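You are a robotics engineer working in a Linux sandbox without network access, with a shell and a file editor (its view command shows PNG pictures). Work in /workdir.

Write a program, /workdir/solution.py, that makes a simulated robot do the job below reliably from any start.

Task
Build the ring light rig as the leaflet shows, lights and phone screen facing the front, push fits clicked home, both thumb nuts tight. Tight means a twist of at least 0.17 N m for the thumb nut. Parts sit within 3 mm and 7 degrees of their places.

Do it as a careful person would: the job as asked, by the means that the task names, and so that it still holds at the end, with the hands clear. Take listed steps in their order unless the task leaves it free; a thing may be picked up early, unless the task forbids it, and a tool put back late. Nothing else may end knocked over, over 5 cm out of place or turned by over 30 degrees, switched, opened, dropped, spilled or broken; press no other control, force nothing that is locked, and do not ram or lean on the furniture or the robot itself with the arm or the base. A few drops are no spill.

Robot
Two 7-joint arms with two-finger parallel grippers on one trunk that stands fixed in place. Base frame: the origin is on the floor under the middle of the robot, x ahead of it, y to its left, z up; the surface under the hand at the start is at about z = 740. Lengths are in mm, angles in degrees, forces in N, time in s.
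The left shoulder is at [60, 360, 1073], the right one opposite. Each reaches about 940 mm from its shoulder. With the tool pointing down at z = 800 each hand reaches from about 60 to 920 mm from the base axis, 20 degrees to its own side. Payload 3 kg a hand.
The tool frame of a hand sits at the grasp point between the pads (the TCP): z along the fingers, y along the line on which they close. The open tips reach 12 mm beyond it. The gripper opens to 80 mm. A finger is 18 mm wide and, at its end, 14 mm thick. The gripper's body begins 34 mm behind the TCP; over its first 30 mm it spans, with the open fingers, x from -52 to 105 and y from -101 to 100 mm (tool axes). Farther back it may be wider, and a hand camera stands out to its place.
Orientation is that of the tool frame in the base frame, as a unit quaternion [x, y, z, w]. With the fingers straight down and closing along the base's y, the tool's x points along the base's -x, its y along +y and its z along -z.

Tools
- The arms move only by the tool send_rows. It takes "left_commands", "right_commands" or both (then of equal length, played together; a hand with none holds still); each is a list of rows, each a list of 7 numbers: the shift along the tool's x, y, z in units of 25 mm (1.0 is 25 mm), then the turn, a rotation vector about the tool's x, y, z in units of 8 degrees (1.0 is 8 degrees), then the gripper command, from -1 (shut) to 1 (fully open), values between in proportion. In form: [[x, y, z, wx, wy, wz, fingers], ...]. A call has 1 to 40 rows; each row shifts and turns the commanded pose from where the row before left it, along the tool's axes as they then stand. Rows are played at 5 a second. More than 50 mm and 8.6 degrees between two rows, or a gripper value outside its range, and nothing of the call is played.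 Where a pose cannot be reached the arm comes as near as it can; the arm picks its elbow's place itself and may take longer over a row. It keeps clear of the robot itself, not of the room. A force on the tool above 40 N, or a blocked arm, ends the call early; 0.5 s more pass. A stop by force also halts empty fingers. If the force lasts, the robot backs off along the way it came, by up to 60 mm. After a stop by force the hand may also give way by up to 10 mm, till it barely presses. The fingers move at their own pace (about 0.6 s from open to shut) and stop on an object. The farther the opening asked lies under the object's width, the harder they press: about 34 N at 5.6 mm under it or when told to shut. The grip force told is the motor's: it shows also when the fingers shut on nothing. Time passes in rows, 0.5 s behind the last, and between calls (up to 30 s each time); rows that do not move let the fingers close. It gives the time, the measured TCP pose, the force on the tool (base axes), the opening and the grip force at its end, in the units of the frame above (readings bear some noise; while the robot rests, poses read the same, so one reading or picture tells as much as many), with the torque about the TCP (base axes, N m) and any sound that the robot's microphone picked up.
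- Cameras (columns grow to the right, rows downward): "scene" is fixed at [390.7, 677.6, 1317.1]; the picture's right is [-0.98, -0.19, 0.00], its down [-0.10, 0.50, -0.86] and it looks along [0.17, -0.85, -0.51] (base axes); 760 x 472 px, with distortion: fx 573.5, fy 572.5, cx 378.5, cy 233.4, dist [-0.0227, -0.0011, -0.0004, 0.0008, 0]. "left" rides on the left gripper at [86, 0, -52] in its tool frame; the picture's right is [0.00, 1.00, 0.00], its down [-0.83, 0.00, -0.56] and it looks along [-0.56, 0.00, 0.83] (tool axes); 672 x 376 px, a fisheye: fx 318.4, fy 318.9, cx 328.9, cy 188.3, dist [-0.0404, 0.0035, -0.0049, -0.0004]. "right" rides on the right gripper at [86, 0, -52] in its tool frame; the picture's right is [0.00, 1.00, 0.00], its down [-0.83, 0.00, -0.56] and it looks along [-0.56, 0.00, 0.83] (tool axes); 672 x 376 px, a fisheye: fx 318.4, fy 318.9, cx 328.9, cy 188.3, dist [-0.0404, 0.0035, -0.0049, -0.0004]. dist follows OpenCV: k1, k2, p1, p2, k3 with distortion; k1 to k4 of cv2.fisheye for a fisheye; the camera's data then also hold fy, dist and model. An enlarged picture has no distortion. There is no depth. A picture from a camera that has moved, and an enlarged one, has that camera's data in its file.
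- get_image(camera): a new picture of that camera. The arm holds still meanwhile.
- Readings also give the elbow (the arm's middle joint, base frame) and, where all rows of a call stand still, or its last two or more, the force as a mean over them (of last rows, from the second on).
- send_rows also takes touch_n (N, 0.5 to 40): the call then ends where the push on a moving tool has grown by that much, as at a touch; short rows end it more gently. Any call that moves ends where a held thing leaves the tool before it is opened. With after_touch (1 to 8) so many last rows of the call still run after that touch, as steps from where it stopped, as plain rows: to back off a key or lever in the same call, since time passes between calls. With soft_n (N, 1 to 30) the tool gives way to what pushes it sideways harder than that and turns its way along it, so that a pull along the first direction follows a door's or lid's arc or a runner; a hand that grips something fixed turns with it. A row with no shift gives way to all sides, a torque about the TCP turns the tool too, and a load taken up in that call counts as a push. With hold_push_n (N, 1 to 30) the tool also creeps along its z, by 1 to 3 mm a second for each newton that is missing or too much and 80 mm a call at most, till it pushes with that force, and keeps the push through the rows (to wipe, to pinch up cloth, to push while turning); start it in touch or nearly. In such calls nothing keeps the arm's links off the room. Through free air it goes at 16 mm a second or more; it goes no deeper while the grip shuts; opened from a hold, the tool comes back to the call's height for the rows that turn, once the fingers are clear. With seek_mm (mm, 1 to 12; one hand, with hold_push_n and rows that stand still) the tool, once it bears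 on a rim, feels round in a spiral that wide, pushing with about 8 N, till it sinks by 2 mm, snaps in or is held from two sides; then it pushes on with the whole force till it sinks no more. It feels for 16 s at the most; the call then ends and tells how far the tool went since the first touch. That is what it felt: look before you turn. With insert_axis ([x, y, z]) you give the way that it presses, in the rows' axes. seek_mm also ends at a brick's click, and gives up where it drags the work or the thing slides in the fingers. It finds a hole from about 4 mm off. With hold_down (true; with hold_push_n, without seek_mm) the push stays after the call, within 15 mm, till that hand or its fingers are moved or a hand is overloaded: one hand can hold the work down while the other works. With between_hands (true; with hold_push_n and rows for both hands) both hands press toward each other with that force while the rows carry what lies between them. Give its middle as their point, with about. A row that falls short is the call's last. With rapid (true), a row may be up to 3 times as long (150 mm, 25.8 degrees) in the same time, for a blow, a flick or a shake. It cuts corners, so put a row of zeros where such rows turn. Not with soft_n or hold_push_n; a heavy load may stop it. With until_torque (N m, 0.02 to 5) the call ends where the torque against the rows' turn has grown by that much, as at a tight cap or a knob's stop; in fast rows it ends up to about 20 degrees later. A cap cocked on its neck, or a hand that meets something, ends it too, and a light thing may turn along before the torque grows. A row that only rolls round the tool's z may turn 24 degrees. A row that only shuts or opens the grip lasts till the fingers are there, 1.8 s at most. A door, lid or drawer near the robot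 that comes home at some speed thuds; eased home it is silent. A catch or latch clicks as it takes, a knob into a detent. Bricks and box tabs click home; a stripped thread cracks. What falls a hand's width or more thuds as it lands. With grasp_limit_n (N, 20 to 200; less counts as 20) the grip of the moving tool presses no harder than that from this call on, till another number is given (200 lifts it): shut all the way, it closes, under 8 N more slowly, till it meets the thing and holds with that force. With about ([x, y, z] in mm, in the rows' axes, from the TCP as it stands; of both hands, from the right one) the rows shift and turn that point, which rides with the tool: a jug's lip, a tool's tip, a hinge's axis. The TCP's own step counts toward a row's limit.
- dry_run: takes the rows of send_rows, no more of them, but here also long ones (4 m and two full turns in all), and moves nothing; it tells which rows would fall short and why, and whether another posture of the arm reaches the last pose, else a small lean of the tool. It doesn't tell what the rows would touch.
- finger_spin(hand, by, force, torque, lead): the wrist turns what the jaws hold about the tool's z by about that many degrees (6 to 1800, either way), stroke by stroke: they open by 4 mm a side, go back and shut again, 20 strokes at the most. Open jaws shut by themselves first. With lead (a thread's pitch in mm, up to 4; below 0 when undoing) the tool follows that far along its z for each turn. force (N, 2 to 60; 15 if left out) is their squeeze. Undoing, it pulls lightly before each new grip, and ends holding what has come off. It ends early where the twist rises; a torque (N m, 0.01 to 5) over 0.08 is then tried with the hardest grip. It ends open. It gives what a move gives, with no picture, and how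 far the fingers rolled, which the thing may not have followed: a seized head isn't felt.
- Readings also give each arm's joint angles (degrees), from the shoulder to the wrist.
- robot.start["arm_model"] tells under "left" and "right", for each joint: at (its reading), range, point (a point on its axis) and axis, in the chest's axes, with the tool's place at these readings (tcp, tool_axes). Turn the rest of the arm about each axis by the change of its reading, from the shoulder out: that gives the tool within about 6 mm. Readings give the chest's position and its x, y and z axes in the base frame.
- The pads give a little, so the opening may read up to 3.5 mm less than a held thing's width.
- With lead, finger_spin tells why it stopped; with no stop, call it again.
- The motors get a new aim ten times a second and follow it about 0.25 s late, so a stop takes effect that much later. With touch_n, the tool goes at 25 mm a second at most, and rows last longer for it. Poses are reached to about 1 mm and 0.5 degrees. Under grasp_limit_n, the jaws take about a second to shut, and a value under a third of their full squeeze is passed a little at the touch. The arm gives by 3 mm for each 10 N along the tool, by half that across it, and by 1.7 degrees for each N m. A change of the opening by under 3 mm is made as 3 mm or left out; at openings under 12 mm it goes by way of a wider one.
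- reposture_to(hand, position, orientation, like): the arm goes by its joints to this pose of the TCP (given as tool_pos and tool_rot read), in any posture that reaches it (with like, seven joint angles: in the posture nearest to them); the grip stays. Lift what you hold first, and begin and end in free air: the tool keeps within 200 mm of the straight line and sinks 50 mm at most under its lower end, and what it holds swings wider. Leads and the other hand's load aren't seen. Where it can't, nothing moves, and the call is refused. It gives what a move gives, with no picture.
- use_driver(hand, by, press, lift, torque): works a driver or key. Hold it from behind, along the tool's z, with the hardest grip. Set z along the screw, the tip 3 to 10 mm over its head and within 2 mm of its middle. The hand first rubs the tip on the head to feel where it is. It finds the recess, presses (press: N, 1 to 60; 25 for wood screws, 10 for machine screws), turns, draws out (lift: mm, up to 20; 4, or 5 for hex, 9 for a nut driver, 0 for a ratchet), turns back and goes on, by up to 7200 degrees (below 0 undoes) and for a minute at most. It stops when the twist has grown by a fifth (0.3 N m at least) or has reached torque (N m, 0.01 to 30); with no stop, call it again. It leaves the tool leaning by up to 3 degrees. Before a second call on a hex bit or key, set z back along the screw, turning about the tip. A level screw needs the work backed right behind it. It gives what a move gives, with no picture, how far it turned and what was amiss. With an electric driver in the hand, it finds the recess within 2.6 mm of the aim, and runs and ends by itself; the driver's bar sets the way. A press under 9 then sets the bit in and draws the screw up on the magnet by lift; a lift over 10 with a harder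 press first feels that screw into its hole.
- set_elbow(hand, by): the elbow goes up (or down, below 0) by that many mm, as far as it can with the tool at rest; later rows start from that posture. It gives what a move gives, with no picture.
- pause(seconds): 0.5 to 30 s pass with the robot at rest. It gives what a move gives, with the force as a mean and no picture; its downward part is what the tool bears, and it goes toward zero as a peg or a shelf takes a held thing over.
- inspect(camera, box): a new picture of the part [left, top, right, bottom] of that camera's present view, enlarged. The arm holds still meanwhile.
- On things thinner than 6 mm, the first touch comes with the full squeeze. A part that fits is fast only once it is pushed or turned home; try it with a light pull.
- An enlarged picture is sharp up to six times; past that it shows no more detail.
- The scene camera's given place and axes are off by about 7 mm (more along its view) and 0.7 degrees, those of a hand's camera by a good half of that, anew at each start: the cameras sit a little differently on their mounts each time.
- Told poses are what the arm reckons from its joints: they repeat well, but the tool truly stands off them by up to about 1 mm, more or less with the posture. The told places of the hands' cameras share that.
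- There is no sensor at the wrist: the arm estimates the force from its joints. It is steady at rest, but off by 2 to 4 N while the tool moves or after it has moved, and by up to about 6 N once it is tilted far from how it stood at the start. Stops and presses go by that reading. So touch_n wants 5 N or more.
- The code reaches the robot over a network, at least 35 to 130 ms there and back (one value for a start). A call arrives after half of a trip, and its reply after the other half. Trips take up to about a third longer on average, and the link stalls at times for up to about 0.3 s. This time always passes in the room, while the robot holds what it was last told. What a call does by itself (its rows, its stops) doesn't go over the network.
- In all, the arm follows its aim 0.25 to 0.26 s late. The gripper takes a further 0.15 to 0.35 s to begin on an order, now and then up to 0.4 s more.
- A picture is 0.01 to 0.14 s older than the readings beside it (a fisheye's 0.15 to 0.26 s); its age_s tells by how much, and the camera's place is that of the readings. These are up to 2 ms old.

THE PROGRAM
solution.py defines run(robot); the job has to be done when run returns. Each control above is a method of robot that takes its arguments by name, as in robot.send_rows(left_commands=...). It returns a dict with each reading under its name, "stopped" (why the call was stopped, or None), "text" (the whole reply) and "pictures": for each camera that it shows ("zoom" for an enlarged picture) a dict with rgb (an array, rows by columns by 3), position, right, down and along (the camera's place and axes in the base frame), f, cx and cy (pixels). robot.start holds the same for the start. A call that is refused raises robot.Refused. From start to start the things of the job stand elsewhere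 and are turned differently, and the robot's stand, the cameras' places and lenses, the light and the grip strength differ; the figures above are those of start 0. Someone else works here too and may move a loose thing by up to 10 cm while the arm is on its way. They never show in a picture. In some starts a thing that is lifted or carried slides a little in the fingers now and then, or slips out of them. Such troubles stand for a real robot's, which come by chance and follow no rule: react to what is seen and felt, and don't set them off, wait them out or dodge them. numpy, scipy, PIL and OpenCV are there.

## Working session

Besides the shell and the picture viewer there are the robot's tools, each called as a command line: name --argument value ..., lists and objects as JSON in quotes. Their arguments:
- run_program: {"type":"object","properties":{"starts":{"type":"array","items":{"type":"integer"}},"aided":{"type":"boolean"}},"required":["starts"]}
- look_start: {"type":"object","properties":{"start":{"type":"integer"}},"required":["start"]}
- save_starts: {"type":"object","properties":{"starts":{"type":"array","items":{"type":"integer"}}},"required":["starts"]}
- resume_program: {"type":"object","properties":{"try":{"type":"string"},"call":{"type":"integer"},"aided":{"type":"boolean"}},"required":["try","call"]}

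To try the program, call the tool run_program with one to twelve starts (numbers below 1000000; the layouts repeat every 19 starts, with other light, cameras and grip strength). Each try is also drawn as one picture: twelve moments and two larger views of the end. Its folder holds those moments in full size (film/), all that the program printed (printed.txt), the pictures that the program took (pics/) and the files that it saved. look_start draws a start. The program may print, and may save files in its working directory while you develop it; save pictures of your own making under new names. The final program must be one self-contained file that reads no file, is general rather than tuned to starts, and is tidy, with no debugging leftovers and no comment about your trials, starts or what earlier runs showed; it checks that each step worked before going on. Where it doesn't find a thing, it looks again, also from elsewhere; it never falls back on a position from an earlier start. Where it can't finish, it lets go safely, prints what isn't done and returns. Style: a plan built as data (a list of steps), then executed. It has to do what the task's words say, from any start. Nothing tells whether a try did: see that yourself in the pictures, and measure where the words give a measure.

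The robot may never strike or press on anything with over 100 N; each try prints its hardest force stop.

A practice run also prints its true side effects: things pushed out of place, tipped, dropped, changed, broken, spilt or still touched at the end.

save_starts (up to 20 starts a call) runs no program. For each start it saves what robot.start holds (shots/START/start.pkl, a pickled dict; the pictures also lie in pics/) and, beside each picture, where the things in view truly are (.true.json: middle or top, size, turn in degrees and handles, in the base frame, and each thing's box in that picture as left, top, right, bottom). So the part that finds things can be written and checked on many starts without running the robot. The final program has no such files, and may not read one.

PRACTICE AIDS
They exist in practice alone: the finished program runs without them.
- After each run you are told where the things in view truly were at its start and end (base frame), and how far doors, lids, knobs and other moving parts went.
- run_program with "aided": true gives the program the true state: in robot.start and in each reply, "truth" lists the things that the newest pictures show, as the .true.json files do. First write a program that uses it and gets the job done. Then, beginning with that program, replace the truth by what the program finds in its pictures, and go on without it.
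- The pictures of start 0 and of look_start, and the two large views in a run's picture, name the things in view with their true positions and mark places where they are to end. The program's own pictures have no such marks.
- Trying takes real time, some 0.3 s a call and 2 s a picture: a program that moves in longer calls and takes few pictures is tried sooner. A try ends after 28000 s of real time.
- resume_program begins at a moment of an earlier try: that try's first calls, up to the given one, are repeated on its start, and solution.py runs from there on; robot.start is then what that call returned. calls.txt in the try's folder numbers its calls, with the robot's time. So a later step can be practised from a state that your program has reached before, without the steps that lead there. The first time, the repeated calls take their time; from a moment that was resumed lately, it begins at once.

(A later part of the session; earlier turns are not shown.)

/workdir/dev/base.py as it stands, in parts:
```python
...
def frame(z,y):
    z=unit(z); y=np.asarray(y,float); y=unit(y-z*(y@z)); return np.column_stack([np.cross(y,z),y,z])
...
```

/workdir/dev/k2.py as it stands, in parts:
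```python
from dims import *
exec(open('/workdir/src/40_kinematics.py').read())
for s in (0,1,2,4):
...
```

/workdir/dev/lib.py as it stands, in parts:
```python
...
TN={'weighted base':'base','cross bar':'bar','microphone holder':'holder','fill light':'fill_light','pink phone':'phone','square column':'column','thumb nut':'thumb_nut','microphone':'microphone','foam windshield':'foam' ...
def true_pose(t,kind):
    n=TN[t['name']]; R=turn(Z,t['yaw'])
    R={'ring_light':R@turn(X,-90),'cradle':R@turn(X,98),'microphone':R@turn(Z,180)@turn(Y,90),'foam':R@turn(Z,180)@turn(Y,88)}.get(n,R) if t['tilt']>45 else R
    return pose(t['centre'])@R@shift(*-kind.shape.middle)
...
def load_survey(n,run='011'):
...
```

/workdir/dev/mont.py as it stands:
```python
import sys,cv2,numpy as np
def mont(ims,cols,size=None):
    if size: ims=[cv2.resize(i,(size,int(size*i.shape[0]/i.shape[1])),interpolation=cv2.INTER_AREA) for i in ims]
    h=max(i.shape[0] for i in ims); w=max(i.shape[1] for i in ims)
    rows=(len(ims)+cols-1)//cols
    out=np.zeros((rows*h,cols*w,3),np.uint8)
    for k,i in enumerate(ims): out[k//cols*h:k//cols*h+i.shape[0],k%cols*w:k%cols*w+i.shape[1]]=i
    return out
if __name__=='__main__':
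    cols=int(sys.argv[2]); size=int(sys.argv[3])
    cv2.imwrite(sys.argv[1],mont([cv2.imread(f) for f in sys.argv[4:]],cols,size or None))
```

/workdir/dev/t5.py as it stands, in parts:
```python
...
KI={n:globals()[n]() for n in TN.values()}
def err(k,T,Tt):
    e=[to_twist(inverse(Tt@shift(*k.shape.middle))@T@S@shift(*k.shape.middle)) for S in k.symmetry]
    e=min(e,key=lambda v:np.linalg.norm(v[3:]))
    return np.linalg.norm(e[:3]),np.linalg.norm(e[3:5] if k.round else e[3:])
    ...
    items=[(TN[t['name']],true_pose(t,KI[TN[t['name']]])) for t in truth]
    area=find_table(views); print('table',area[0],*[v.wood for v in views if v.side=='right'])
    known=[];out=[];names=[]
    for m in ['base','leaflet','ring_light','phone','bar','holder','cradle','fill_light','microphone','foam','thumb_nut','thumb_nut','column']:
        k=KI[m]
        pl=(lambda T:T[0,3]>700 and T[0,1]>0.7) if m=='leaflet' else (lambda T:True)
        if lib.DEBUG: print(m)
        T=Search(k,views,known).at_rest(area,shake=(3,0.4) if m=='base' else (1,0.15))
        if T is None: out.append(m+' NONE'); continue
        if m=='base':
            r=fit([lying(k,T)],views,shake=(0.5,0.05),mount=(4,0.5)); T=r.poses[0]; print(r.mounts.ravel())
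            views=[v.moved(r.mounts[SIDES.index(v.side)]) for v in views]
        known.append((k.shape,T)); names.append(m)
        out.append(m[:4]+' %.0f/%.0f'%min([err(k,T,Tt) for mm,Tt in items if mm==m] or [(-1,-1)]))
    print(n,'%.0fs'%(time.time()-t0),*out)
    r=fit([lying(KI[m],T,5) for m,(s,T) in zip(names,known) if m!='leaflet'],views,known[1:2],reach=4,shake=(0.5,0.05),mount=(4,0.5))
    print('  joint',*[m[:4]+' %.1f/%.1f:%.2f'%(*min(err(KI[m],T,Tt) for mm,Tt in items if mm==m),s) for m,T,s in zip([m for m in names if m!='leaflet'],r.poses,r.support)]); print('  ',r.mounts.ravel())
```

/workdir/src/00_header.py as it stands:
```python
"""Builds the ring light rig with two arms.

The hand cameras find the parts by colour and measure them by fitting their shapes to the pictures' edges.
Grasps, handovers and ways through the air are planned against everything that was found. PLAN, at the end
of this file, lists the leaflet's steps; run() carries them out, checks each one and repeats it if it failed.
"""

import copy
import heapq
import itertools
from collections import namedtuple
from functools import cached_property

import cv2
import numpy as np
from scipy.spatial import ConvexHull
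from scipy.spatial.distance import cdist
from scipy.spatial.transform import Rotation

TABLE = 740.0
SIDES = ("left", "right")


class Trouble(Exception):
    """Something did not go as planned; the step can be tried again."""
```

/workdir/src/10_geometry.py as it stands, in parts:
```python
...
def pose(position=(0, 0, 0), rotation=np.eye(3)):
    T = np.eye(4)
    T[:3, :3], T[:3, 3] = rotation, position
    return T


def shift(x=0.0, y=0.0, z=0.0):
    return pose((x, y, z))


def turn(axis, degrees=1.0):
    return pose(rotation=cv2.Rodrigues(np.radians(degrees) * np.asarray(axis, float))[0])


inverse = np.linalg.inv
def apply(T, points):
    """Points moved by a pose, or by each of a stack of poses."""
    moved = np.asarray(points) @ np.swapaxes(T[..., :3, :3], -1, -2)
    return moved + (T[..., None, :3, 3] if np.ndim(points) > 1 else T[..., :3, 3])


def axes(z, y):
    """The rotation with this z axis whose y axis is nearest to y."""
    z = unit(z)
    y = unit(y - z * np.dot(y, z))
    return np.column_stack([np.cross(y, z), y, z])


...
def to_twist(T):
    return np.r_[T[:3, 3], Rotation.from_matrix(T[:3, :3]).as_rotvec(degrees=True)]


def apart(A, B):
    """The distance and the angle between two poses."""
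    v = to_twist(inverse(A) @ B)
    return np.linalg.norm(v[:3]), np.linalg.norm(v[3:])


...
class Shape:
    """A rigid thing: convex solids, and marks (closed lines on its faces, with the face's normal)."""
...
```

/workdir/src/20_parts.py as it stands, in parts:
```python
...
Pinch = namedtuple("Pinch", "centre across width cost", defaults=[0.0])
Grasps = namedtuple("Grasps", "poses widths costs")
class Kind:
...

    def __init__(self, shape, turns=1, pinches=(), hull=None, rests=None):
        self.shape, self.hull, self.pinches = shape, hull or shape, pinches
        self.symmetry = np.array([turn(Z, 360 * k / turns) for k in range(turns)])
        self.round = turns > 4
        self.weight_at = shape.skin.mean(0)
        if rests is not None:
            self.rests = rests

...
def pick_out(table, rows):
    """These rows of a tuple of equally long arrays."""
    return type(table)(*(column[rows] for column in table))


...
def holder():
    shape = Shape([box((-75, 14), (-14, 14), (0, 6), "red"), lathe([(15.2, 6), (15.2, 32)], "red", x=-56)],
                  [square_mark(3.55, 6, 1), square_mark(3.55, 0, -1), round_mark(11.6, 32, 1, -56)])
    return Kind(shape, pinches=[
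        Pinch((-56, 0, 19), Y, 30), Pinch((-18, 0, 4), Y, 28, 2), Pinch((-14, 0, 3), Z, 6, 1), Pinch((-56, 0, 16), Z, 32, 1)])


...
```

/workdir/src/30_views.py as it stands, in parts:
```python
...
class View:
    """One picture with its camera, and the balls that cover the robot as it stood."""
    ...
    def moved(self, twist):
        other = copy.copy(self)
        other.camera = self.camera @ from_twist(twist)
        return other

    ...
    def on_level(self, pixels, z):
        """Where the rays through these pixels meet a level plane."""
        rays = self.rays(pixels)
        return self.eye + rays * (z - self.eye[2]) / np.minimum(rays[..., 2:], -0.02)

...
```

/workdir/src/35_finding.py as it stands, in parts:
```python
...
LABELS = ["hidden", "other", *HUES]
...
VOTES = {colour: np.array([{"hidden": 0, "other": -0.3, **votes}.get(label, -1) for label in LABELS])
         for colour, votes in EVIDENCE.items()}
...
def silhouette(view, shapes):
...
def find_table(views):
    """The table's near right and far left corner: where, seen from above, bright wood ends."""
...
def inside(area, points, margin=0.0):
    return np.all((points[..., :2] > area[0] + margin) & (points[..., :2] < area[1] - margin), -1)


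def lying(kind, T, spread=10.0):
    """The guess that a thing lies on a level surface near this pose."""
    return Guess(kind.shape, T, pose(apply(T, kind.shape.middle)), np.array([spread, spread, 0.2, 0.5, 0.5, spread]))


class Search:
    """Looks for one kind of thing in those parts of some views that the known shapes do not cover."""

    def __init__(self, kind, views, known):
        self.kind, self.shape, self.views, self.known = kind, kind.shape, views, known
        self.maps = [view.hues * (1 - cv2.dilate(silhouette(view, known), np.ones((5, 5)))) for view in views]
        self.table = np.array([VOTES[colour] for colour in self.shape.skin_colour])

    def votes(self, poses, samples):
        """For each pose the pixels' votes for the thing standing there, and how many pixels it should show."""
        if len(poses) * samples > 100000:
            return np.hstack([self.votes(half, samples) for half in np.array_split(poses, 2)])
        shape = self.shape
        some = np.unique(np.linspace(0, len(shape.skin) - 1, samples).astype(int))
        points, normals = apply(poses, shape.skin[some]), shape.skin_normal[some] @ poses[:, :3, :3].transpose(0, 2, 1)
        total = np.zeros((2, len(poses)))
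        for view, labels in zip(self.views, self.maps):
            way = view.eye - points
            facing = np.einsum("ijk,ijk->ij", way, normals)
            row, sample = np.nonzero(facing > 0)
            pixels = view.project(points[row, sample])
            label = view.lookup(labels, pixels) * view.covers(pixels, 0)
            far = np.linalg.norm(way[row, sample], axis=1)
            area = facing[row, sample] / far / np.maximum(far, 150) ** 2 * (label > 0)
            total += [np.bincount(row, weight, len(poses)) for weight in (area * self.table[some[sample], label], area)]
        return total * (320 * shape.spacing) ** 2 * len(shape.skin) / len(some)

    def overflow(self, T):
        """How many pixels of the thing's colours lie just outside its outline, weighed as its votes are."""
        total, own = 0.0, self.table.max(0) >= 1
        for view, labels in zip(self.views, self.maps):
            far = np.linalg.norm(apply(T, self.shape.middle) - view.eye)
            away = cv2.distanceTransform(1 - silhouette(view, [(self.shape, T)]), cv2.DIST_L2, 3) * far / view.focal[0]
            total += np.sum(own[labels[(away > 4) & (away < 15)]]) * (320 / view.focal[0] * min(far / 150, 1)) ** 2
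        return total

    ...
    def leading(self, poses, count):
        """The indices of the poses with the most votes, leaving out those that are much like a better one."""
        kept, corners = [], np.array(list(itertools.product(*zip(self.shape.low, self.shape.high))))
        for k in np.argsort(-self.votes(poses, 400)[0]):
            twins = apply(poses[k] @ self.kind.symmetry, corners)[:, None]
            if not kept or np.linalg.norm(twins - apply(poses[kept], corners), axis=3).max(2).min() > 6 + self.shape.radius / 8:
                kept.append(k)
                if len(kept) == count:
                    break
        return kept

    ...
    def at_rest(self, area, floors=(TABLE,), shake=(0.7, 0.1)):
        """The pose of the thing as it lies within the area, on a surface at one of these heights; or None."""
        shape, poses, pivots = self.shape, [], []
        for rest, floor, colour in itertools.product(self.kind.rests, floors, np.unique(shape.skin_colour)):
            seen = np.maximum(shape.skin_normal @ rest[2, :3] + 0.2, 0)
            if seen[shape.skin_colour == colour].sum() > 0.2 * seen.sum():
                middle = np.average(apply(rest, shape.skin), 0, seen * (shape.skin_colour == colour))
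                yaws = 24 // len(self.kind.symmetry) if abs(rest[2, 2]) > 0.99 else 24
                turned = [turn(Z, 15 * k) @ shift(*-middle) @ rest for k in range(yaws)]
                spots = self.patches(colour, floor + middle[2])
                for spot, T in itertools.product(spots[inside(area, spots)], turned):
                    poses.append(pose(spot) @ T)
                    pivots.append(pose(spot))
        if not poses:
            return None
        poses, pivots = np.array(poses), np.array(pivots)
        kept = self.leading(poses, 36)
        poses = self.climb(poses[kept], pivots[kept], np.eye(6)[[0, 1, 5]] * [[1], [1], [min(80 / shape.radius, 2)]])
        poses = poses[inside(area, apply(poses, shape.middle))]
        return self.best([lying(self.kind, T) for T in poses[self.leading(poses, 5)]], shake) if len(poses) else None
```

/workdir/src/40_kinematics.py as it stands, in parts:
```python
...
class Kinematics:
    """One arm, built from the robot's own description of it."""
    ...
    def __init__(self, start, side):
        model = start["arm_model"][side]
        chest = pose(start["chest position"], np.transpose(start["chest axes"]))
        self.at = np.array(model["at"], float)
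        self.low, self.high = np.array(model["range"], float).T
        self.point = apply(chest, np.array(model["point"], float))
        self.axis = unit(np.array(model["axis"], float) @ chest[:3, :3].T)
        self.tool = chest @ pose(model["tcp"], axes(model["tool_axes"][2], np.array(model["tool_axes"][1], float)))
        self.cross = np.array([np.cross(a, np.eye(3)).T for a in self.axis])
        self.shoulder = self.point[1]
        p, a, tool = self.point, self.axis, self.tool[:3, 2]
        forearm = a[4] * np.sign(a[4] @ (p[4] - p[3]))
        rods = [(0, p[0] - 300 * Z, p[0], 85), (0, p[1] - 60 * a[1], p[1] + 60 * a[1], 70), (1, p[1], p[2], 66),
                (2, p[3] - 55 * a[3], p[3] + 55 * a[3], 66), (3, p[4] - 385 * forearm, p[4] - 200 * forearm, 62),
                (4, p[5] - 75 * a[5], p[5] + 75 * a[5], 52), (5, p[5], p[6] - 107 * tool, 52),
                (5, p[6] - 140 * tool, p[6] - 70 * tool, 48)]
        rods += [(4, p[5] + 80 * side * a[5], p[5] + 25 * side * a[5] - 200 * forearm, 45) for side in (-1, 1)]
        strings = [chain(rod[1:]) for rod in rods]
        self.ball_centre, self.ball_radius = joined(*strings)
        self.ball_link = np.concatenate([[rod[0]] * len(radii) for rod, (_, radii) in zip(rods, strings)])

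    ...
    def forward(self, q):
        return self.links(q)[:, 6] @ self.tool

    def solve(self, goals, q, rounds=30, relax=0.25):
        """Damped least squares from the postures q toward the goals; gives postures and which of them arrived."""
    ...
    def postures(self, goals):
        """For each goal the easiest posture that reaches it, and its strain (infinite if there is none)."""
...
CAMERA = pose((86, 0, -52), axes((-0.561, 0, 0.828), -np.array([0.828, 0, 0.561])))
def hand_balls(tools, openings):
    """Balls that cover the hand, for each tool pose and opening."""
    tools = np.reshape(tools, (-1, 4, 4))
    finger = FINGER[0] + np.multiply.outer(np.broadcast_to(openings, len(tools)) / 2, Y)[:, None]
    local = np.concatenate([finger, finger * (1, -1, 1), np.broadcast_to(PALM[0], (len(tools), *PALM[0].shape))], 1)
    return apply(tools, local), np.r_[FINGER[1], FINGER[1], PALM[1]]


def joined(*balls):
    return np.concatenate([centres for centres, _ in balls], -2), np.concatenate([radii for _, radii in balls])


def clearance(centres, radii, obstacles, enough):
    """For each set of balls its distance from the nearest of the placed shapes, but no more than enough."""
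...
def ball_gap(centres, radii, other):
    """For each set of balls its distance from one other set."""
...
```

```bash
cd /workdir && python3 - <<'E'
s=open('src/35_finding.py').read()
s=s.replace('''    """Looks for one kind of thing in those parts of some views that the known shapes do not cover."""

    def __init__(self, kind, views, known):
        self.kind, self.shape, self.views, self.known = kind, kind.shape, views, known
        self.maps = [view.hues * (1 - cv2.dilate(silhouette(view, known), np.ones((5, 5)))) for view in views]
        self.table = np.array([VOTES[colour] for colour in self.shape.skin_colour])
''','''    """Looks for one kind of thing in some views, leaving out what known shapes cover and grey beyond the table."""

    def __init__(self, kind, views, known, table):
        self.kind, self.shape, self.views, self.known, self.maps = kind, kind.shape, views, known, []
        self.ballot = np.array([VOTES[colour] for colour in self.shape.skin_colour])
        for view in views:
            labels = view.hues * (1 - cv2.dilate(silhouette(view, known), np.ones((5, 5))))
            grey = np.nonzero(labels == LABELS.index("grey"))
            labels[grey] *= inside(table, view.on_level(np.column_stack(grey[::-1]), TABLE), 5)
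            self.maps.append(labels)
''').replace("self.table[","self.ballot[").replace("self.table.max","self.ballot.max")
s=s.replace('''        for k in np.argsort(-self.votes(poses, 400)[0]):''','''        alike = max(4, 0.12 * np.median(self.shape.high - self.shape.low))
        for k in np.argsort(-self.votes(poses, 400)[0]):''').replace("> 6 + self.shape.radius / 8:","> alike:").replace("self.leading(poses, 5)","self.leading(poses, 7)")
open('src/35_finding.py','w').write(s)
s=open('dev/t5.py').read()
i=s.index("    area=find_table"); 
s=s[:i]+'''    area=find_table(views)
    found=[];out=[]; mounts=np.zeros((2,6))
    for m in ['base','leaflet','ring_light','bar','phone','holder','cradle','fill_light','microphone','foam','thumb_nut','thumb_nut','column']:
        k=KI[m]
        if lib.DEBUG: print(m)
        T=Search(k,views,[(KI[a].hull,B) for a,B in found],area).at_rest(area,shake=(3,0.4) if m=='base' else (1,0.15))
        if T is None: out.append(m+' NONE'); continue
        found.append((m,T))
        if m in('base','bar','column'):
            r=fit([lying(KI[a],B) for a,B in found],views,reach=10 if m!='column' else 4,shake=(0.5,0.05),mount=(4,0.5))
            found=[(a,B) for (a,_),B in zip(found,r.poses)]; mounts+=r.mounts
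            views=[v.moved(r.mounts[SIDES.index(v.side)]) for v in views]
    print(n,'%.0fs'%(time.time()-t0),*out,*[m[:4]+' %.1f/%.0f'%min(err(KI[m],T,Tt) for mm,Tt in items if mm==m) for m,T in found if m!='leaflet'])
    print('  ',mounts.ravel())
'''
open('dev/t5.py','w').write(s)
E
cd dev && (python3 t5.py 0 1 2 3 4 > o1.txt 2>&1 & python3 t5.py 5 6 7 8 9 > o2.txt 2>&1; wait; cat o1.txt o2.txt)
```

```text
0 37s base 2.0/1 ring 2.0/0 bar 1.4/1 phon 1.3/0 hold 1.9/1 crad 1.7/1 fill 2.0/1 micr 1.5/1 foam 1.4/2 thum 1.5/0 thum 2.1/0 colu 1.9/0
   [-2.65  5.14  2.34 -0.48 -0.38  0.03  3.2   3.04 -1.17 -0.51 -0.39 -0.  ]
1 37s base 0.9/1 ring 1.2/0 bar 1.6/1 phon 1.2/1 hold 1.0/1 crad 0.5/1 fill 2.4/1 micr 1.1/1 foam 1.4/3 thum 0.9/0 thum 0.5/0 colu 0.4/1
   [-0.42 -0.26  2.78 -0.12 -0.06 -0.15  2.61 -0.    0.97 -0.27  0.17  0.46]
2 40s base 0.9/1 ring 1.0/0 bar 1.6/0 phon 1.1/1 hold 1.8/1 crad 2.1/0 fill 1.6/1 micr 0.7/1 foam 1.4/1 thum 1.8/0 thum 2.2/0 colu 2.0/0
   [ 1.09  0.49 -9.21 -0.64  0.4   0.01  3.87  3.77  1.89 -0.12  0.34 -0.13]
3 33s base 0.6/1 ring 1.8/1 bar 1.0/1 phon 1.9/0 hold 0.4/0 crad 1.1/0 fill 1.2/1 micr 1.1/1 foam 0.8/1 thum 0.5/0 thum 0.6/0 colu 0.5/1
   [ 4.62 -1.43  2.13  0.1  -0.27 -0.08  0.1  -2.03  1.95 -0.07  0.07 -0.02]
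4 35s base 0.5/1 ring 1.1/1 bar 1.2/0 phon 0.9/1 hold 1.8/1 crad 1.0/1 fill 1.3/1 micr 1.4/1 foam 1.2/2 thum 0.7/0 thum 0.9/0 colu 0.4/1
   [ 1.4  -0.55  1.11 -0.07 -0.17  0.17  3.53  2.71  4.7  -0.06  0.08 -0.15]
5 38s base 0.6/1 ring 0.5/1 bar 1.9/0 phon 0.8/0 hold 1.3/0 crad 1.0/0 fill 2.1/1 micr 1.3/0 foam 1.7/1 thum 1.0/0 thum 1.1/0 colu 1.4/1
   [-0.92  3.88 -5.25  0.51  0.08  0.06  0.49  1.53 -8.03  0.22 -0.13 -0.48]
6 39s base 0.4/1 ring 1.6/0 bar 0.6/1 phon 1.0/0 hold 0.5/1 crad 0.9/1 fill 0.7/0 micr 0.3/1 foam 0.4/2 thum 0.5/0 thum 0.7/0 colu 1.1/1
   [ 0.71  0.85 -0.54 -0.14 -0.06 -0.05 -2.17  2.81  0.57 -0.67 -0.12 -0.25]
7 38s base 0.8/1 ring 1.3/0 bar 1.5/1 phon 1.1/0 hold 1.5/1 crad 0.8/1 fill 1.3/1 micr 1.0/0 foam 1.3/2 thum 0.7/0 thum 0.8/0 colu 0.3/0
   [-0.19  0.82 -3.68  0.04  0.26  0.2   2.16  0.89  0.6  -0.19  0.09  0.06]
8 37s base 0.7/1 ring 1.7/0 bar 1.6/0 phon 1.7/0 hold 0.4/0 crad 0.5/1 fill 1.6/1 micr 0.8/0 foam 0.7/0 thum 0.3/0 thum 0.4/0 colu 0.6/1
   [-1.99  3.4   5.34  0.04  0.24  0.07  1.88  3.58 -8.28  0.23 -0.21 -0.19]
9 35s base 0.7/1 ring 1.5/1 bar 1.0/1 phon 1.0/1 hold 1.1/1 crad 1.2/1 fill 1.5/1 micr 0.5/0 foam 2.3/3 thum 0.9/0 thum 0.8/0 colu 0.6/0
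   [ 1.34  2.07 -2.21  0.12 -0.14 -0.06 -0.1   2.39 -1.52 -0.25 -0.32 -0.16]
```

```bash
cd /workdir
cat > src/50_cell.py <<'E'
# ---------------------------------------------------------------------------------------------
# The robot, and what it believes about the room
# ---------------------------------------------------------------------------------------------

class Thing:
    """A thing in the room. Its pose is None for as long as it is not known."""

    def __init__(self, name, kind):
        self.name, self.kind, self.pose, self.mounted = name, kind, None, False
        self.bad_grasps = []

    def settle(self, T, near):
        """Takes on a pose, or that twin of it which is turned most like `near`."""
        twins = T @ self.kind.symmetry
        self.pose = twins[np.argmax(np.sum(twins[:, :3, :3] * near[:3, :3], (1, 2)))]


class Arm:
    """One arm with its hand and camera. While it holds a load, `grasp` is the tool's pose in the load's frame."""

    def __init__(self, cell, side):
        self.cell, self.side, self.model = cell, side, Kinematics(cell.reading, side)
        self.mount, self.wood = np.eye(4), None
        self.opening, self.load, self.grasp, self.held_width = 80.0, None, None, 0.0

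    def read(self, name):
        return np.array(self.cell.reading[f"{self.side}_{name}"], float)

    @property
    def other(self):
        return self.cell.arms[1 - SIDES.index(self.side)]

    @property
    def tool(self):
        return pose(self.read("tool_pos"), Rotation.from_quat(self.read("tool_rot")).as_matrix())

    @property
    def joints(self):
        return self.read("joint angles")

    @property
    def width(self):
        return float(self.read("grip_width"))

    def balls(self, q=None, tools=None):
        """The balls of arm and hand in these postures, or in the present one."""
        if q is None:
            centres, radii = self.balls(self.joints[None], self.tool)
            return centres[0], radii
        return joined(self.model.balls(q), hand_balls(self.model.forward(q) if tools is None else tools, self.width))

    def rows(self, goals, step, swing):
        """Rows that take the tool along straight lines through these poses."""
        rows, now = [], self.tool
        for goal in goals:
            twist = to_twist(inverse(now) @ goal)
            count = int(np.ceil(max(np.linalg.norm(twist[:3]) / step, np.linalg.norm(twist[3:]) / swing, 0.1)))
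            for k in range(count):
                along = twist[:3] @ turn(twist[3:] * k / count)[:3, :3]
                rows.append([*along / count / 25, *twist[3:] / count / 8, self.opening / 40 - 1])
            now = goal
        return np.array(rows).tolist()

    def move(self, *goals, step=25.0, swing=6.0, **options):
        """Moves through these poses; tells whether it was stopped on the way."""
        rows = self.rows(goals, step, swing)
        for first in range(0, len(rows), 40):
            if self.cell.call("send_rows", **{f"{self.side}_commands": rows[first:first + 40]}, **options)["stopped"]:
                return True
        return False

    def glide(self, *goals, step=25.0):
        """Moves through poses that should be in free air."""
        if self.move(*goals, step=step):
            raise Trouble(f"the {self.side} arm was stopped: {self.cell.reading['stopped']}")

    def reposture(self, goal, q):
        if self.cell.call("reposture_to", hand=self.side, position=goal[:3, 3].tolist(), like=q.tolist(),
                          orientation=Rotation.from_matrix(goal[:3, :3]).as_quat().tolist())["stopped"]:
            raise Trouble(f"the {self.side} arm was stopped: {self.cell.reading['stopped']}")

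    def grip(self, opening):
        self.opening = float(np.clip(opening, 0, 80))
        self.move(self.tool)

    def take(self, thing, width):
        """Shuts the fingers on a thing that is this wide between them."""
        self.grip(0)
        if not width - thing.kind.squash < self.width < width + 2.5:
            missed = self.width
            self.grip(width + 16)
            raise Trouble(f"the fingers shut to {missed:.0f} mm on the {thing.name}, not to {width:.0f}")
        self.load, self.grasp, self.held_width = thing, inverse(thing.pose) @ self.tool, self.width

    def release(self, opening):
        self.load = None
        self.grip(opening)

    def look(self, points=None):
        """A picture of the hand's camera: the whole view, or enlarged around these points."""
        self.cell.rest()
        if points is None:
            return self.view(self.cell.robot.get_image(camera=self.side)["pictures"][self.side])
        pixels = self.wide.pixels(apply(inverse(self.tool @ CAMERA @ self.mount), points))
        low, high = np.clip(pixels.min(0), 0, self.wide.size), np.clip(pixels.max(0), 0, self.wide.size)
        half = np.clip(np.max(high - low) / 2 + 8, 56, 180)
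        middle = np.clip((low + high) / 2, half, self.wide.size - half)
        box = np.r_[middle - half, middle + half].round().astype(int).tolist()
        return self.view(self.cell.robot.inspect(camera=self.side, box=box)["pictures"]["zoom"])

    def view(self, picture):
        view = View(picture, self.side, self.mount, joined(self.balls(), self.other.balls()), self.wood)
        if view.fisheye:
            self.wide = view
        return view


class Cell:
    """The robot at its table."""

    def __init__(self, robot, things):
        self.robot, self.reading, self.things, self.moving = robot, robot.start, things, False
        self.arms = [Arm(self, side) for side in SIDES]
        self.table = np.array([(300.0, -950.0), (1000.0, 550.0)])
        self.unexplored = [(Shape([box((300, 1000), (-950, 550), (TABLE, 910), "wood"),
                                   box((760, 1000), (-600, 300), (TABLE, 1010), "wood")], step=100), np.eye(4))]

    def call(self, control, **arguments):
        """Calls the robot and keeps track of what its hands hold."""
        try:
            self.reading, self.moving = getattr(self.robot, control)(**arguments), control != "pause"
        except self.robot.Refused as refusal:
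            raise Trouble(f"the robot refused: {refusal}") from None
        trace_call(self, control, arguments)  # dev
        for arm in self.arms:
            load = arm.load
            if load and arm.width < min(arm.held_width - 4, 0.6 * arm.held_width):
                arm.load = load.pose = None
                raise Trouble(f"the {load.name} slipped out of the fingers")
            if load:
                load.pose = arm.tool @ inverse(arm.grasp)
        return self.reading

    def rest(self):
        if self.moving:
            self.call("pause", seconds=0.5)

    def placed(self, skip=()):
        return [thing for thing in self.things.values() if thing.pose is not None and thing not in skip]

    def obstacles(self, skip=()):
        return [(thing.kind.hull, thing.pose) for thing in self.placed(skip)] + self.unexplored

    def room(self, centres, radii, skip=(), enough=15):
        """For each set of balls its distance from the things and from the wall behind the table."""
        wall = np.min(self.table[1, 0] - centres[..., 0] - radii, 1)
        return np.minimum(wall, clearance(centres, radii, self.obstacles(skip), enough))


def above_table(centres, radii):
    return np.min(centres[..., 2] - radii, 1) - TABLE


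def before_robot(centres, radii):
    return np.min(centres[..., 0] - radii, 1) - 170


E
cat > src/60_planning.py <<'E'
# ---------------------------------------------------------------------------------------------
# Planning ways through the air
# ---------------------------------------------------------------------------------------------

MARGIN = 22.0


def freedom(arm, q):
    """For each posture how far the arm and its load are from everything else, up to a little over MARGIN."""
    cell, tools = arm.cell, arm.model.forward(q)
    hand, least = hand_balls(tools, arm.width), np.inf
    if arm.load:
        points = apply(tools @ inverse(arm.grasp), arm.load.kind.outer_points)
        hand = joined(hand, (points, np.zeros(points.shape[1])))
        least = points[..., 0].mean(1) - cell.table[0, 0]
    balls = joined(arm.model.balls(q), hand)
    return np.minimum(least, np.min([cell.room(*balls, [arm.load], MARGIN + 5), above_table(*balls), before_robot(*hand),
                                     ball_gap(*balls, arm.other.balls()) - 10], 0))


def leg_is_clear(arm, a, b, free_a, free_b):
    """Whether the arm may turn its joints evenly from a to b; near a tight end less room will do."""
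    rough = arm.balls(np.linspace(a, b, 9))[0]
    length = np.linalg.norm(np.diff(rough, axis=0), axis=2).max(1).sum()
    share = np.linspace(0, 1, 3 + int(length / 18))[1:-1]
    needed = np.minimum(MARGIN - 4, np.minimum(free_a + 0.1 * share * length, free_b + 0.1 * (1 - share) * length) - 4)
    return all(np.all(freedom(arm, a + np.outer(share[k::4], b - a)) >= needed[k::4]) for k in range(min(4, len(share))))


def way_points(arm, start, goal, rng):
    """Postures above and between two others."""
    share = np.r_[np.zeros(16), np.ones(16), rng.random(60)]
    lift = np.r_[np.tile([25, 50, 80, 120, 160, 200, 250, 300], 4), rng.uniform(20, 320, 60)]
    inward = np.r_[np.tile(np.repeat([0, 0.25], 8), 2), rng.uniform(0, 0.4, 60)]
    seeds = start + np.outer(share, goal - start)
    tools = arm.model.forward(seeds)
    tools[:, :2, 3] += inward[:, None] * ((400, arm.model.shoulder[1]) - tools[:, :2, 3])
    tools[32:, :2, 3] += rng.normal(0, 50, (60, 2))
    tools[:, 2, 3] = np.minimum(tools[:, 2, 3] + lift, 1280)
    return arm.model.solve(tools, seeds, 14, relax=0.0)[0]


def find_way(arm, goal, rng):
    """The postures by which the arm gets to the goal soonest, keeping a load low; or None."""
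    q = np.vstack([arm.joints, goal, way_points(arm, arm.joints, goal, rng)])
    free = freedom(arm, q)
    if free[1] < 2:
        return None
    keep = (free >= MARGIN) | (np.arange(len(q)) < 2)
    q, free = q[keep], free[keep]
    height = arm.model.forward(q)[:, 2, 3] - TABLE
    cost = (1 + cdist(q, q) / 60) * (1 + np.maximum.outer(height, height) / (150 if arm.load else 1500))
    clear = set()
    for _ in range(120):
        total, before = dijkstra(cost, indices=0, return_predecessors=True)
        if np.isinf(total[1]):
            return None
        way = [1]
        while way[0]:
            way.insert(0, before[way[0]])
        for a, b in zip(way, way[1:]):
            if (a, b) not in clear and not leg_is_clear(arm, q[a], q[b], free[a], free[b]):
                cost[a, b] = cost[b, a] = np.inf
                break
            clear.add((a, b))
        else:
            return q[way]
    return None


def stages(arm, a, b):
    """The postures up to b that keep each of the robot's own moves close to a straight line."""
    path = arm.model.forward(np.linspace(a, b, 9))[:, :3, 3]
    bulge = np.linalg.norm(path - np.linspace(path[0], path[-1], 9), axis=1).max()
    if bulge < 100 and path[:, 2].min() > path[[0, -1], 2].min() - 25 and np.abs(b - a).max() < 150:
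        return [b]
    return stages(arm, a, (a + b) / 2) + stages(arm, (a + b) / 2, b)


def travel(arm, goal, q, make_room=True):
    """Takes the tool to the goal, in a posture like q, by a way that is clear of everything."""
    q, rng = arm.model.solve(goal[None], q, 12, relax=0.0)[0][0], np.random.default_rng(0)
    if apart(arm.tool, goal)[0] < 1.5 and np.abs(q - arm.joints).max() < 2:
        return
    way = find_way(arm, q, rng)
    if way is None and make_room and not arm.other.load:
        park(arm.other)
    for _ in range(3):
        way = find_way(arm, q, rng) if way is None else way
    if way is None:
        raise Trouble(f"the {arm.side} arm finds no clear way")
    for via in [stage for a, b in zip(way, way[1:]) for stage in stages(arm, a, b)][:-1]:
        arm.reposture(arm.model.forward(via)[0], via)
    arm.reposture(goal, q)


def park(arm):
    """Takes an empty hand up and out to its own side."""
    goal = pose((380, 1.3 * arm.model.shoulder[1], 1120), axes(-Z, Y))
    travel(arm, goal, arm.model.postures([goal])[0][0], make_room=False)


# ---------------------------------------------------------------------------------------------
# Choosing grasps
# ---------------------------------------------------------------------------------------------

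Holds = namedtuple("Holds", "number grasp width place q cost")
Sweep = namedtuple("Sweep", "spare rise back rolls", defaults=[(0,)])
PICKING = Sweep(spare=16, rise=50, back=70)


def holds(arm, thing, places, grasps, sweep, upright=False):
    """The ways in which the arm can hold a thing at one of these places. The fingers must be able to open by
    sweep.spare there, and the hand to rise, to draw back and to roll as far as the sweep says."""
    cell, (place, number) = arm.cell, np.indices((len(places), len(grasps.poses))).reshape(2, -1)
    tools = places[place] @ grasps.poses[number]
    tilt, slant = np.degrees(np.arccos(np.clip(-tools[:, 2, 2], -1, 1))), np.abs(tools[:, 2, 1])
    cost = grasps.costs[number] + (tilt / 55) ** 2 + 8 * slant * (1 - slant)
    found = Holds(number, grasps.poses[number], grasps.widths[number], places[place], tools, cost)
    reach = np.linalg.norm(tools[:, :3, 3] - 207 * tools[:, :3, 2] - arm.model.shoulder, axis=1)
    found = pick_out(found, (tilt < (5 if upright else 110)) & (reach < 800))
    moves = [(0, turn(Z, roll)) for roll in sweep.rolls] + [(0, shift(z=-sweep.back * k / 3)) for k in (1, 2, 3)]
    moves += [(sweep.rise * k / 2, np.eye(4)) for k in (1, 2)]
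    least = np.full(len(found.cost), 12.0)
    for rise, step in moves:
        centres, radii = hand_balls(shift(z=rise) @ found.q @ step, np.minimum(found.width + sweep.spare, 80))
        radii = radii + 4 * (radii > 11)
        keep = (above_table(centres, radii) > 1.7) & (before_robot(centres, radii) > 0)
        least[keep] = np.minimum(least[keep], cell.room(centres[keep], radii, [thing], 12))
        found, least = pick_out(found, keep & (least > 1.7)), least[keep & (least > 1.7)]
    tools = found.q
    q, strain = arm.model.postures(tools)
    found = found._replace(q=q, cost=found.cost + strain + 2 * (1 - least / 12) ** 2)
    found, tools = pick_out(found, strain < 8), tools[strain < 8]
    for rise, step in [moves[0], moves[len(sweep.rolls) - 1], moves[-3], moves[-1]][len(sweep.rolls) < 2:]:
        q, reached = arm.model.solve(shift(z=rise) @ tools @ step, found.q, 10, relax=0.0)
        balls = arm.model.balls(q)
        keep = reached & (np.minimum(cell.room(*balls, [thing]), above_table(*balls)) > 12) & (arm.model.strain(q) < 9)
        found, tools = pick_out(found, keep), tools[keep]
    return pick_out(found, np.argsort(found.cost))


def best_per_grasp(found):
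    """The cheapest hold of each grasp, in the order of their costs."""
    return pick_out(found, np.sort(np.unique(found.number, return_index=True)[1]))


def picks(arm, thing):
    """The holds by which the arm can lift a thing from where it lies, without those that have failed."""
    grasps, twins = thing.kind.grasps, thing.pose @ thing.kind.symmetry
    flat = np.abs((twins[:, None] @ grasps.poses)[..., 2, 1]) < 0.2
    found = holds(arm, thing, twins[flat.any(1)], pick_out(grasps, flat.any(0)), PICKING)
    tools, cost = found.place @ found.grasp, found.cost.copy()
    cost[np.abs(tools[:, 2, 1]) > 0.2] = np.inf
    for bad in thing.bad_grasps:
        cost += 3 * (np.linalg.norm(tools - bad, axis=1) < (0.4, 0.4, 0.4, 12)).all(1)
    found = found._replace(number=np.flatnonzero(flat.any(0))[found.number], cost=cost)
    return best_per_grasp(pick_out(found, np.argsort(cost)[:np.isfinite(cost).sum()]))


def direct_route(thing, goal, sweep, upright, options):
    """The cheapest (cost, arm, hold) by which one arm can pick the thing and put it at the goal; or None."""
    best = None
    for arm, found in options.items():
        for first in range(0, len(found.cost), 24):
            some = pick_out(found, slice(first, first + 24))
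            if best and some.cost[0] > best[0] - 0.3:
                break
            puts = holds(arm, thing, goal @ thing.kind.symmetry, Grasps(some.grasp, some.width, some.cost), sweep, upright)
            if len(puts.cost) and (not best or puts.cost[0] < best[0]):
                best = puts.cost[0], arm, pick_out(some, puts.number[0])
    return best


E
python3 - <<'E'
s=open('/workdir/src/00_header.py').read()
s=s.replace('import heapq\n','').replace('from scipy.spatial import ConvexHull','from scipy.sparse.csgraph import dijkstra\nfrom scipy.spatial import ConvexHull')
open('/workdir/src/00_header.py','w').write(s)
s=open('/workdir/src/40_kinematics.py').read()
s=s.replace("rods = [(0, p[0] - 300 * Z, p[0], 85), ","rods = [(0, p[0] - 200 * Z, p[0], 85), ")
open('/workdir/src/40_kinematics.py','w').write(s)
s=open('/workdir/src/20_parts.py').read()
s=s.replace("hull=None, rests=None):","hull=None, rests=None, squash=5):").replace("        self.weight_at = shape.skin.mean(0)\n","        self.weight_at, self.squash = shape.skin.mean(0), squash\n")
s=s.replace("Pinch((-56, 0, 19), Y, 30), ","Pinch((-56, 0, 19), Y, 30), Pinch((-56, 0, 20), X, 30, 0.5), ")
open('/workdir/src/20_parts.py','w').write(s)
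E
cat > dev/t8.py <<'E'
from lib import *
import types
KI={n:globals()[n]() for n in TN.values()}
ORDER=[('column','base',(0,10,20),22),('bar','column',(0,0,90),34),('holder','bar',(-70,0,12),19),('fill_light','bar',(70,0,12),19),('thumb_nut','bar',(-70,0,18),13),('thumb_nut2','bar',(70,0,18),13),
('microphone','holder',(-56,0,6),26),('foam','microphone',(0,0,40),31),('ring_light','bar',(0,0,12),22),('cradle','bar',(0,-52,12),18),('phone','cradle',(0,0,27),27)]
def world(n):
    st,views,truth=load_survey(n); things={}
    for t in truth:
        m=TN[t['name']]; k=KI[m]; T=true_pose(t,k)
        if k.round and t['tilt']>45:
            T=min([T@turn(Z,a) for a in range(0,360,5)],key=lambda A:abs(A[2,0]))
        if m in things: m+='2'
        things[m]=Thing(m,k); things[m].pose=T
    cell=Cell(types.SimpleNamespace(start=st),things); cell.table=find_table(views); cell.unexplored=[]
    t=things.setdefault('leaflet',Thing('leaflet',KI['leaflet'])); t.pose=Search(t.kind,views,[],cell.table).at_rest(cell.table,shake=(3,.4))
    return cell
if __name__=='__main__':
  for n in map(int,sys.argv[1:]):
    cell=world(n); th=cell.things; b=th['base']; b.pose=pose(b.pose[:3,3])@turn(Z,-90); out=[]; t0=time.time()
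    for m,h,seat,depth in ORDER:
        t=th[m]; goal=th[h].pose@shift(*seat); nut='nut' in m; t1=time.time()
        opt={a:picks(a,t) for a in cell.arms}
        r=direct_route(t,goal,Sweep(10,depth+30,60,(-30,0,30) if nut else (0,)),nut,opt)
        out.append(f"{m[:4]} {len(opt[cell.arms[0]].cost)}/{len(opt[cell.arms[1]].cost)} "+(f"{r[1].side[0]}{r[0]:.1f}" if r else 'NO'))
        t.pose=goal
    print(n,b.pose[:2,3],'%.0fs'%(time.time()-t0),' | '.join(out))
E
cd dev && (python3 t8.py 0 1 2 3 4 > o1.txt 2>&1 & python3 t8.py 5 6 7 8 9 > o2.txt 2>&1; wait; cat o1.txt o2.txt | tail -20)
```

```text
  File "/workdir/src/35_finding.py", line 208, in at_rest
    return self.best([lying(self.kind, T) for T in poses[self.leading(poses, 7)]], shake) if len(poses) else None
           ~~~~~~~~~^^^^^^^^^^^^^^^^^^^^^^^^^^^^^^^^^^^^^^^^^^^^^^^^^^^^^^^^^^^^^^^^^^^^^
  File "/workdir/src/35_finding.py", line 184, in best
    if DEBUG: print('   ', apply(T, self.shape.middle), T[2,:3], f'{np.degrees(np.arctan2(T[1,0],T[0,0])):.0f} {votes:.0f} {votes/(shown+1e-9):.2f} {support:.2f} {merit:.0f}')
       ^^^^^
NameError: name 'DEBUG' is not defined
Traceback (most recent call last):
  File "/workdir/dev/t8.py", line 19, in <module>
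    cell=world(n); th=cell.things; b=th['base']; b.pose=pose(b.pose[:3,3])@turn(Z,-90); out=[]; t0=time.time()
  File "/workdir/dev/t8.py", line 15, in world
    t=things.setdefault('leaflet',Thing('leaflet',KI['leaflet'])); t.pose=Search(t.kind,views,[],cell.table).at_rest(cell.table,shake=(3,.4))
                                                                          ~~~~~~~~~~~~~~~~~~~~~~~~~~~~~~~~~~~~~~~~~~^^^^^^^^^^^^^^^^^^^^^^^^^
  File "/workdir/src/35_finding.py", line 208, in at_rest
    return self.best([lying(self.kind, T) for T in poses[self.leading(poses, 7)]], shake) if len(poses) else None
           ~~~~~~~~~^^^^^^^^^^^^^^^^^^^^^^^^^^^^^^^^^^^^^^^^^^^^^^^^^^^^^^^^^^^^^^^^^^^^^
  File "/workdir/src/35_finding.py", line 184, in best
    if DEBUG: print('   ', apply(T, self.shape.middle), T[2,:3], f'{np.degrees(np.arctan2(T[1,0],T[0,0])):.0f} {votes:.0f} {votes/(shown+1e-9):.2f} {support:.2f} {merit:.0f}')
       ^^^^^
NameError: name 'DEBUG' is not defined
```

```bash
cd /workdir && echo "DEBUG=False" >> dev/lib.py && sed -i '/if DEBUG: print/s/$/  # dev/' src/35_finding.py && cd dev && (python3 t8.py 0 1 2 3 4 > o1.txt 2>&1 & python3 t8.py 5 6 7 8 9 > o2.txt 2>&1; wait; cat o1.txt o2.txt | tail -20)
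```

```text
0 [ 657. -228.] 4s colu 128/164 r0.0 | bar 12/0 NO | hold 72/65 r1.0 | fill 161/155 r0.8 | thum 24/24 NO | thum 24/24 NO | micr 0/0 NO | foam 52/52 NO | ring 0/223 r5.1 | crad 0/2 NO | phon 0/45 NO
1 [ 706. -244.] 4s colu 0/164 r0.0 | bar 23/32 r0.9 | hold 85/85 r0.7 | fill 156/138 r0.0 | thum 24/24 r1.0 | thum 18/24 r1.1 | micr 120/120 l2.7 | foam 132/44 l2.8 | ring 0/98 r5.5 | crad 0/102 r5.9 | phon 0/130 r0.7
2 [ 674. -246.] 4s colu 132/164 r0.1 | bar 38/30 r0.9 | hold 4/60 r0.8 | fill 164/150 r0.0 | thum 24/24 r1.0 | thum 24/24 r1.3 | micr 0/0 NO | foam 88/88 l1.6 | ring 0/208 r5.1 | crad 0/120 r5.8 | phon 0/30 r1.6
3 [ 750. -257.] 4s colu 92/164 r0.0 | bar 18/2 r4.5 | hold 79/85 r0.9 | fill 128/96 r0.0 | thum 24/24 r1.0 | thum 24/24 r1.1 | micr 118/120 r2.5 | foam 172/36 l1.7 | ring 0/167 r5.2 | crad 0/2 r9.4 | phon 0/20 r1.6
4 [ 790. -125.] 4s colu 0/156 r0.0 | bar 8/0 NO | hold 50/47 r1.1 | fill 149/75 r0.2 | thum 24/24 NO | thum 18/24 r1.1 | micr 112/86 r3.0 | foam 180/164 l1.3 | ring 0/72 r5.7 | crad 0/120 r4.9 | phon 0/16 r0.7
5 [ 627. -161.] 4s colu 164/164 l0.0 | bar 37/5 l0.9 | hold 42/42 r1.0 | fill 139/101 r0.0 | thum 24/24 r1.0 | thum 24/24 r1.1 | micr 0/0 NO | foam 0/0 NO | ring 0/178 r4.6 | crad 0/0 NO | phon 0/88 r1.7
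6 [ 511. -158.] 4s colu 134/156 l0.2 | bar 37/28 l1.1 | hold 46/46 r0.8 | fill 149/141 r0.0 | thum 24/24 l1.0 | thum 24/24 l1.1 | micr 104/104 r2.7 | foam 10/14 l1.4 | ring 0/158 r4.9 | crad 2/114 r4.8 | phon 0/126 r0.6
7 [ 675. -222.] 5s colu 164/164 r0.0 | bar 28/17 l1.7 | hold 78/71 l0.7 | fill 158/157 r0.0 | thum 24/24 r1.2 | thum 18/24 r1.4 | micr 96/96 l3.0 | foam 180/180 l1.6 | ring 0/190 r4.4 | crad 0/76 r6.3 | phon 0/89 r1.4
8 [ 736. -107.] 5s colu 162/164 l0.3 | bar 38/0 l1.1 | hold 49/65 l0.7 | fill 157/137 r0.0 | thum 24/24 r1.0 | thum 24/24 r1.1 | micr 118/118 r2.4 | foam 164/164 l1.6 | ring 0/158 r4.6 | crad 20/119 l4.0 | phon 0/140 r1.4
9 [ 721. -195.] 3s colu 156/164 r0.0 | bar 14/0 NO | hold 50/50 r1.0 | fill 162/135 r0.0 | thum 24/24 r1.0 | thum 24/24 r1.1 | micr 8/0 l2.4 | foam 180/112 l1.3 | ring 0/180 r5.0 | crad 0/82 r5.4 | phon 0/61 r1.6
```

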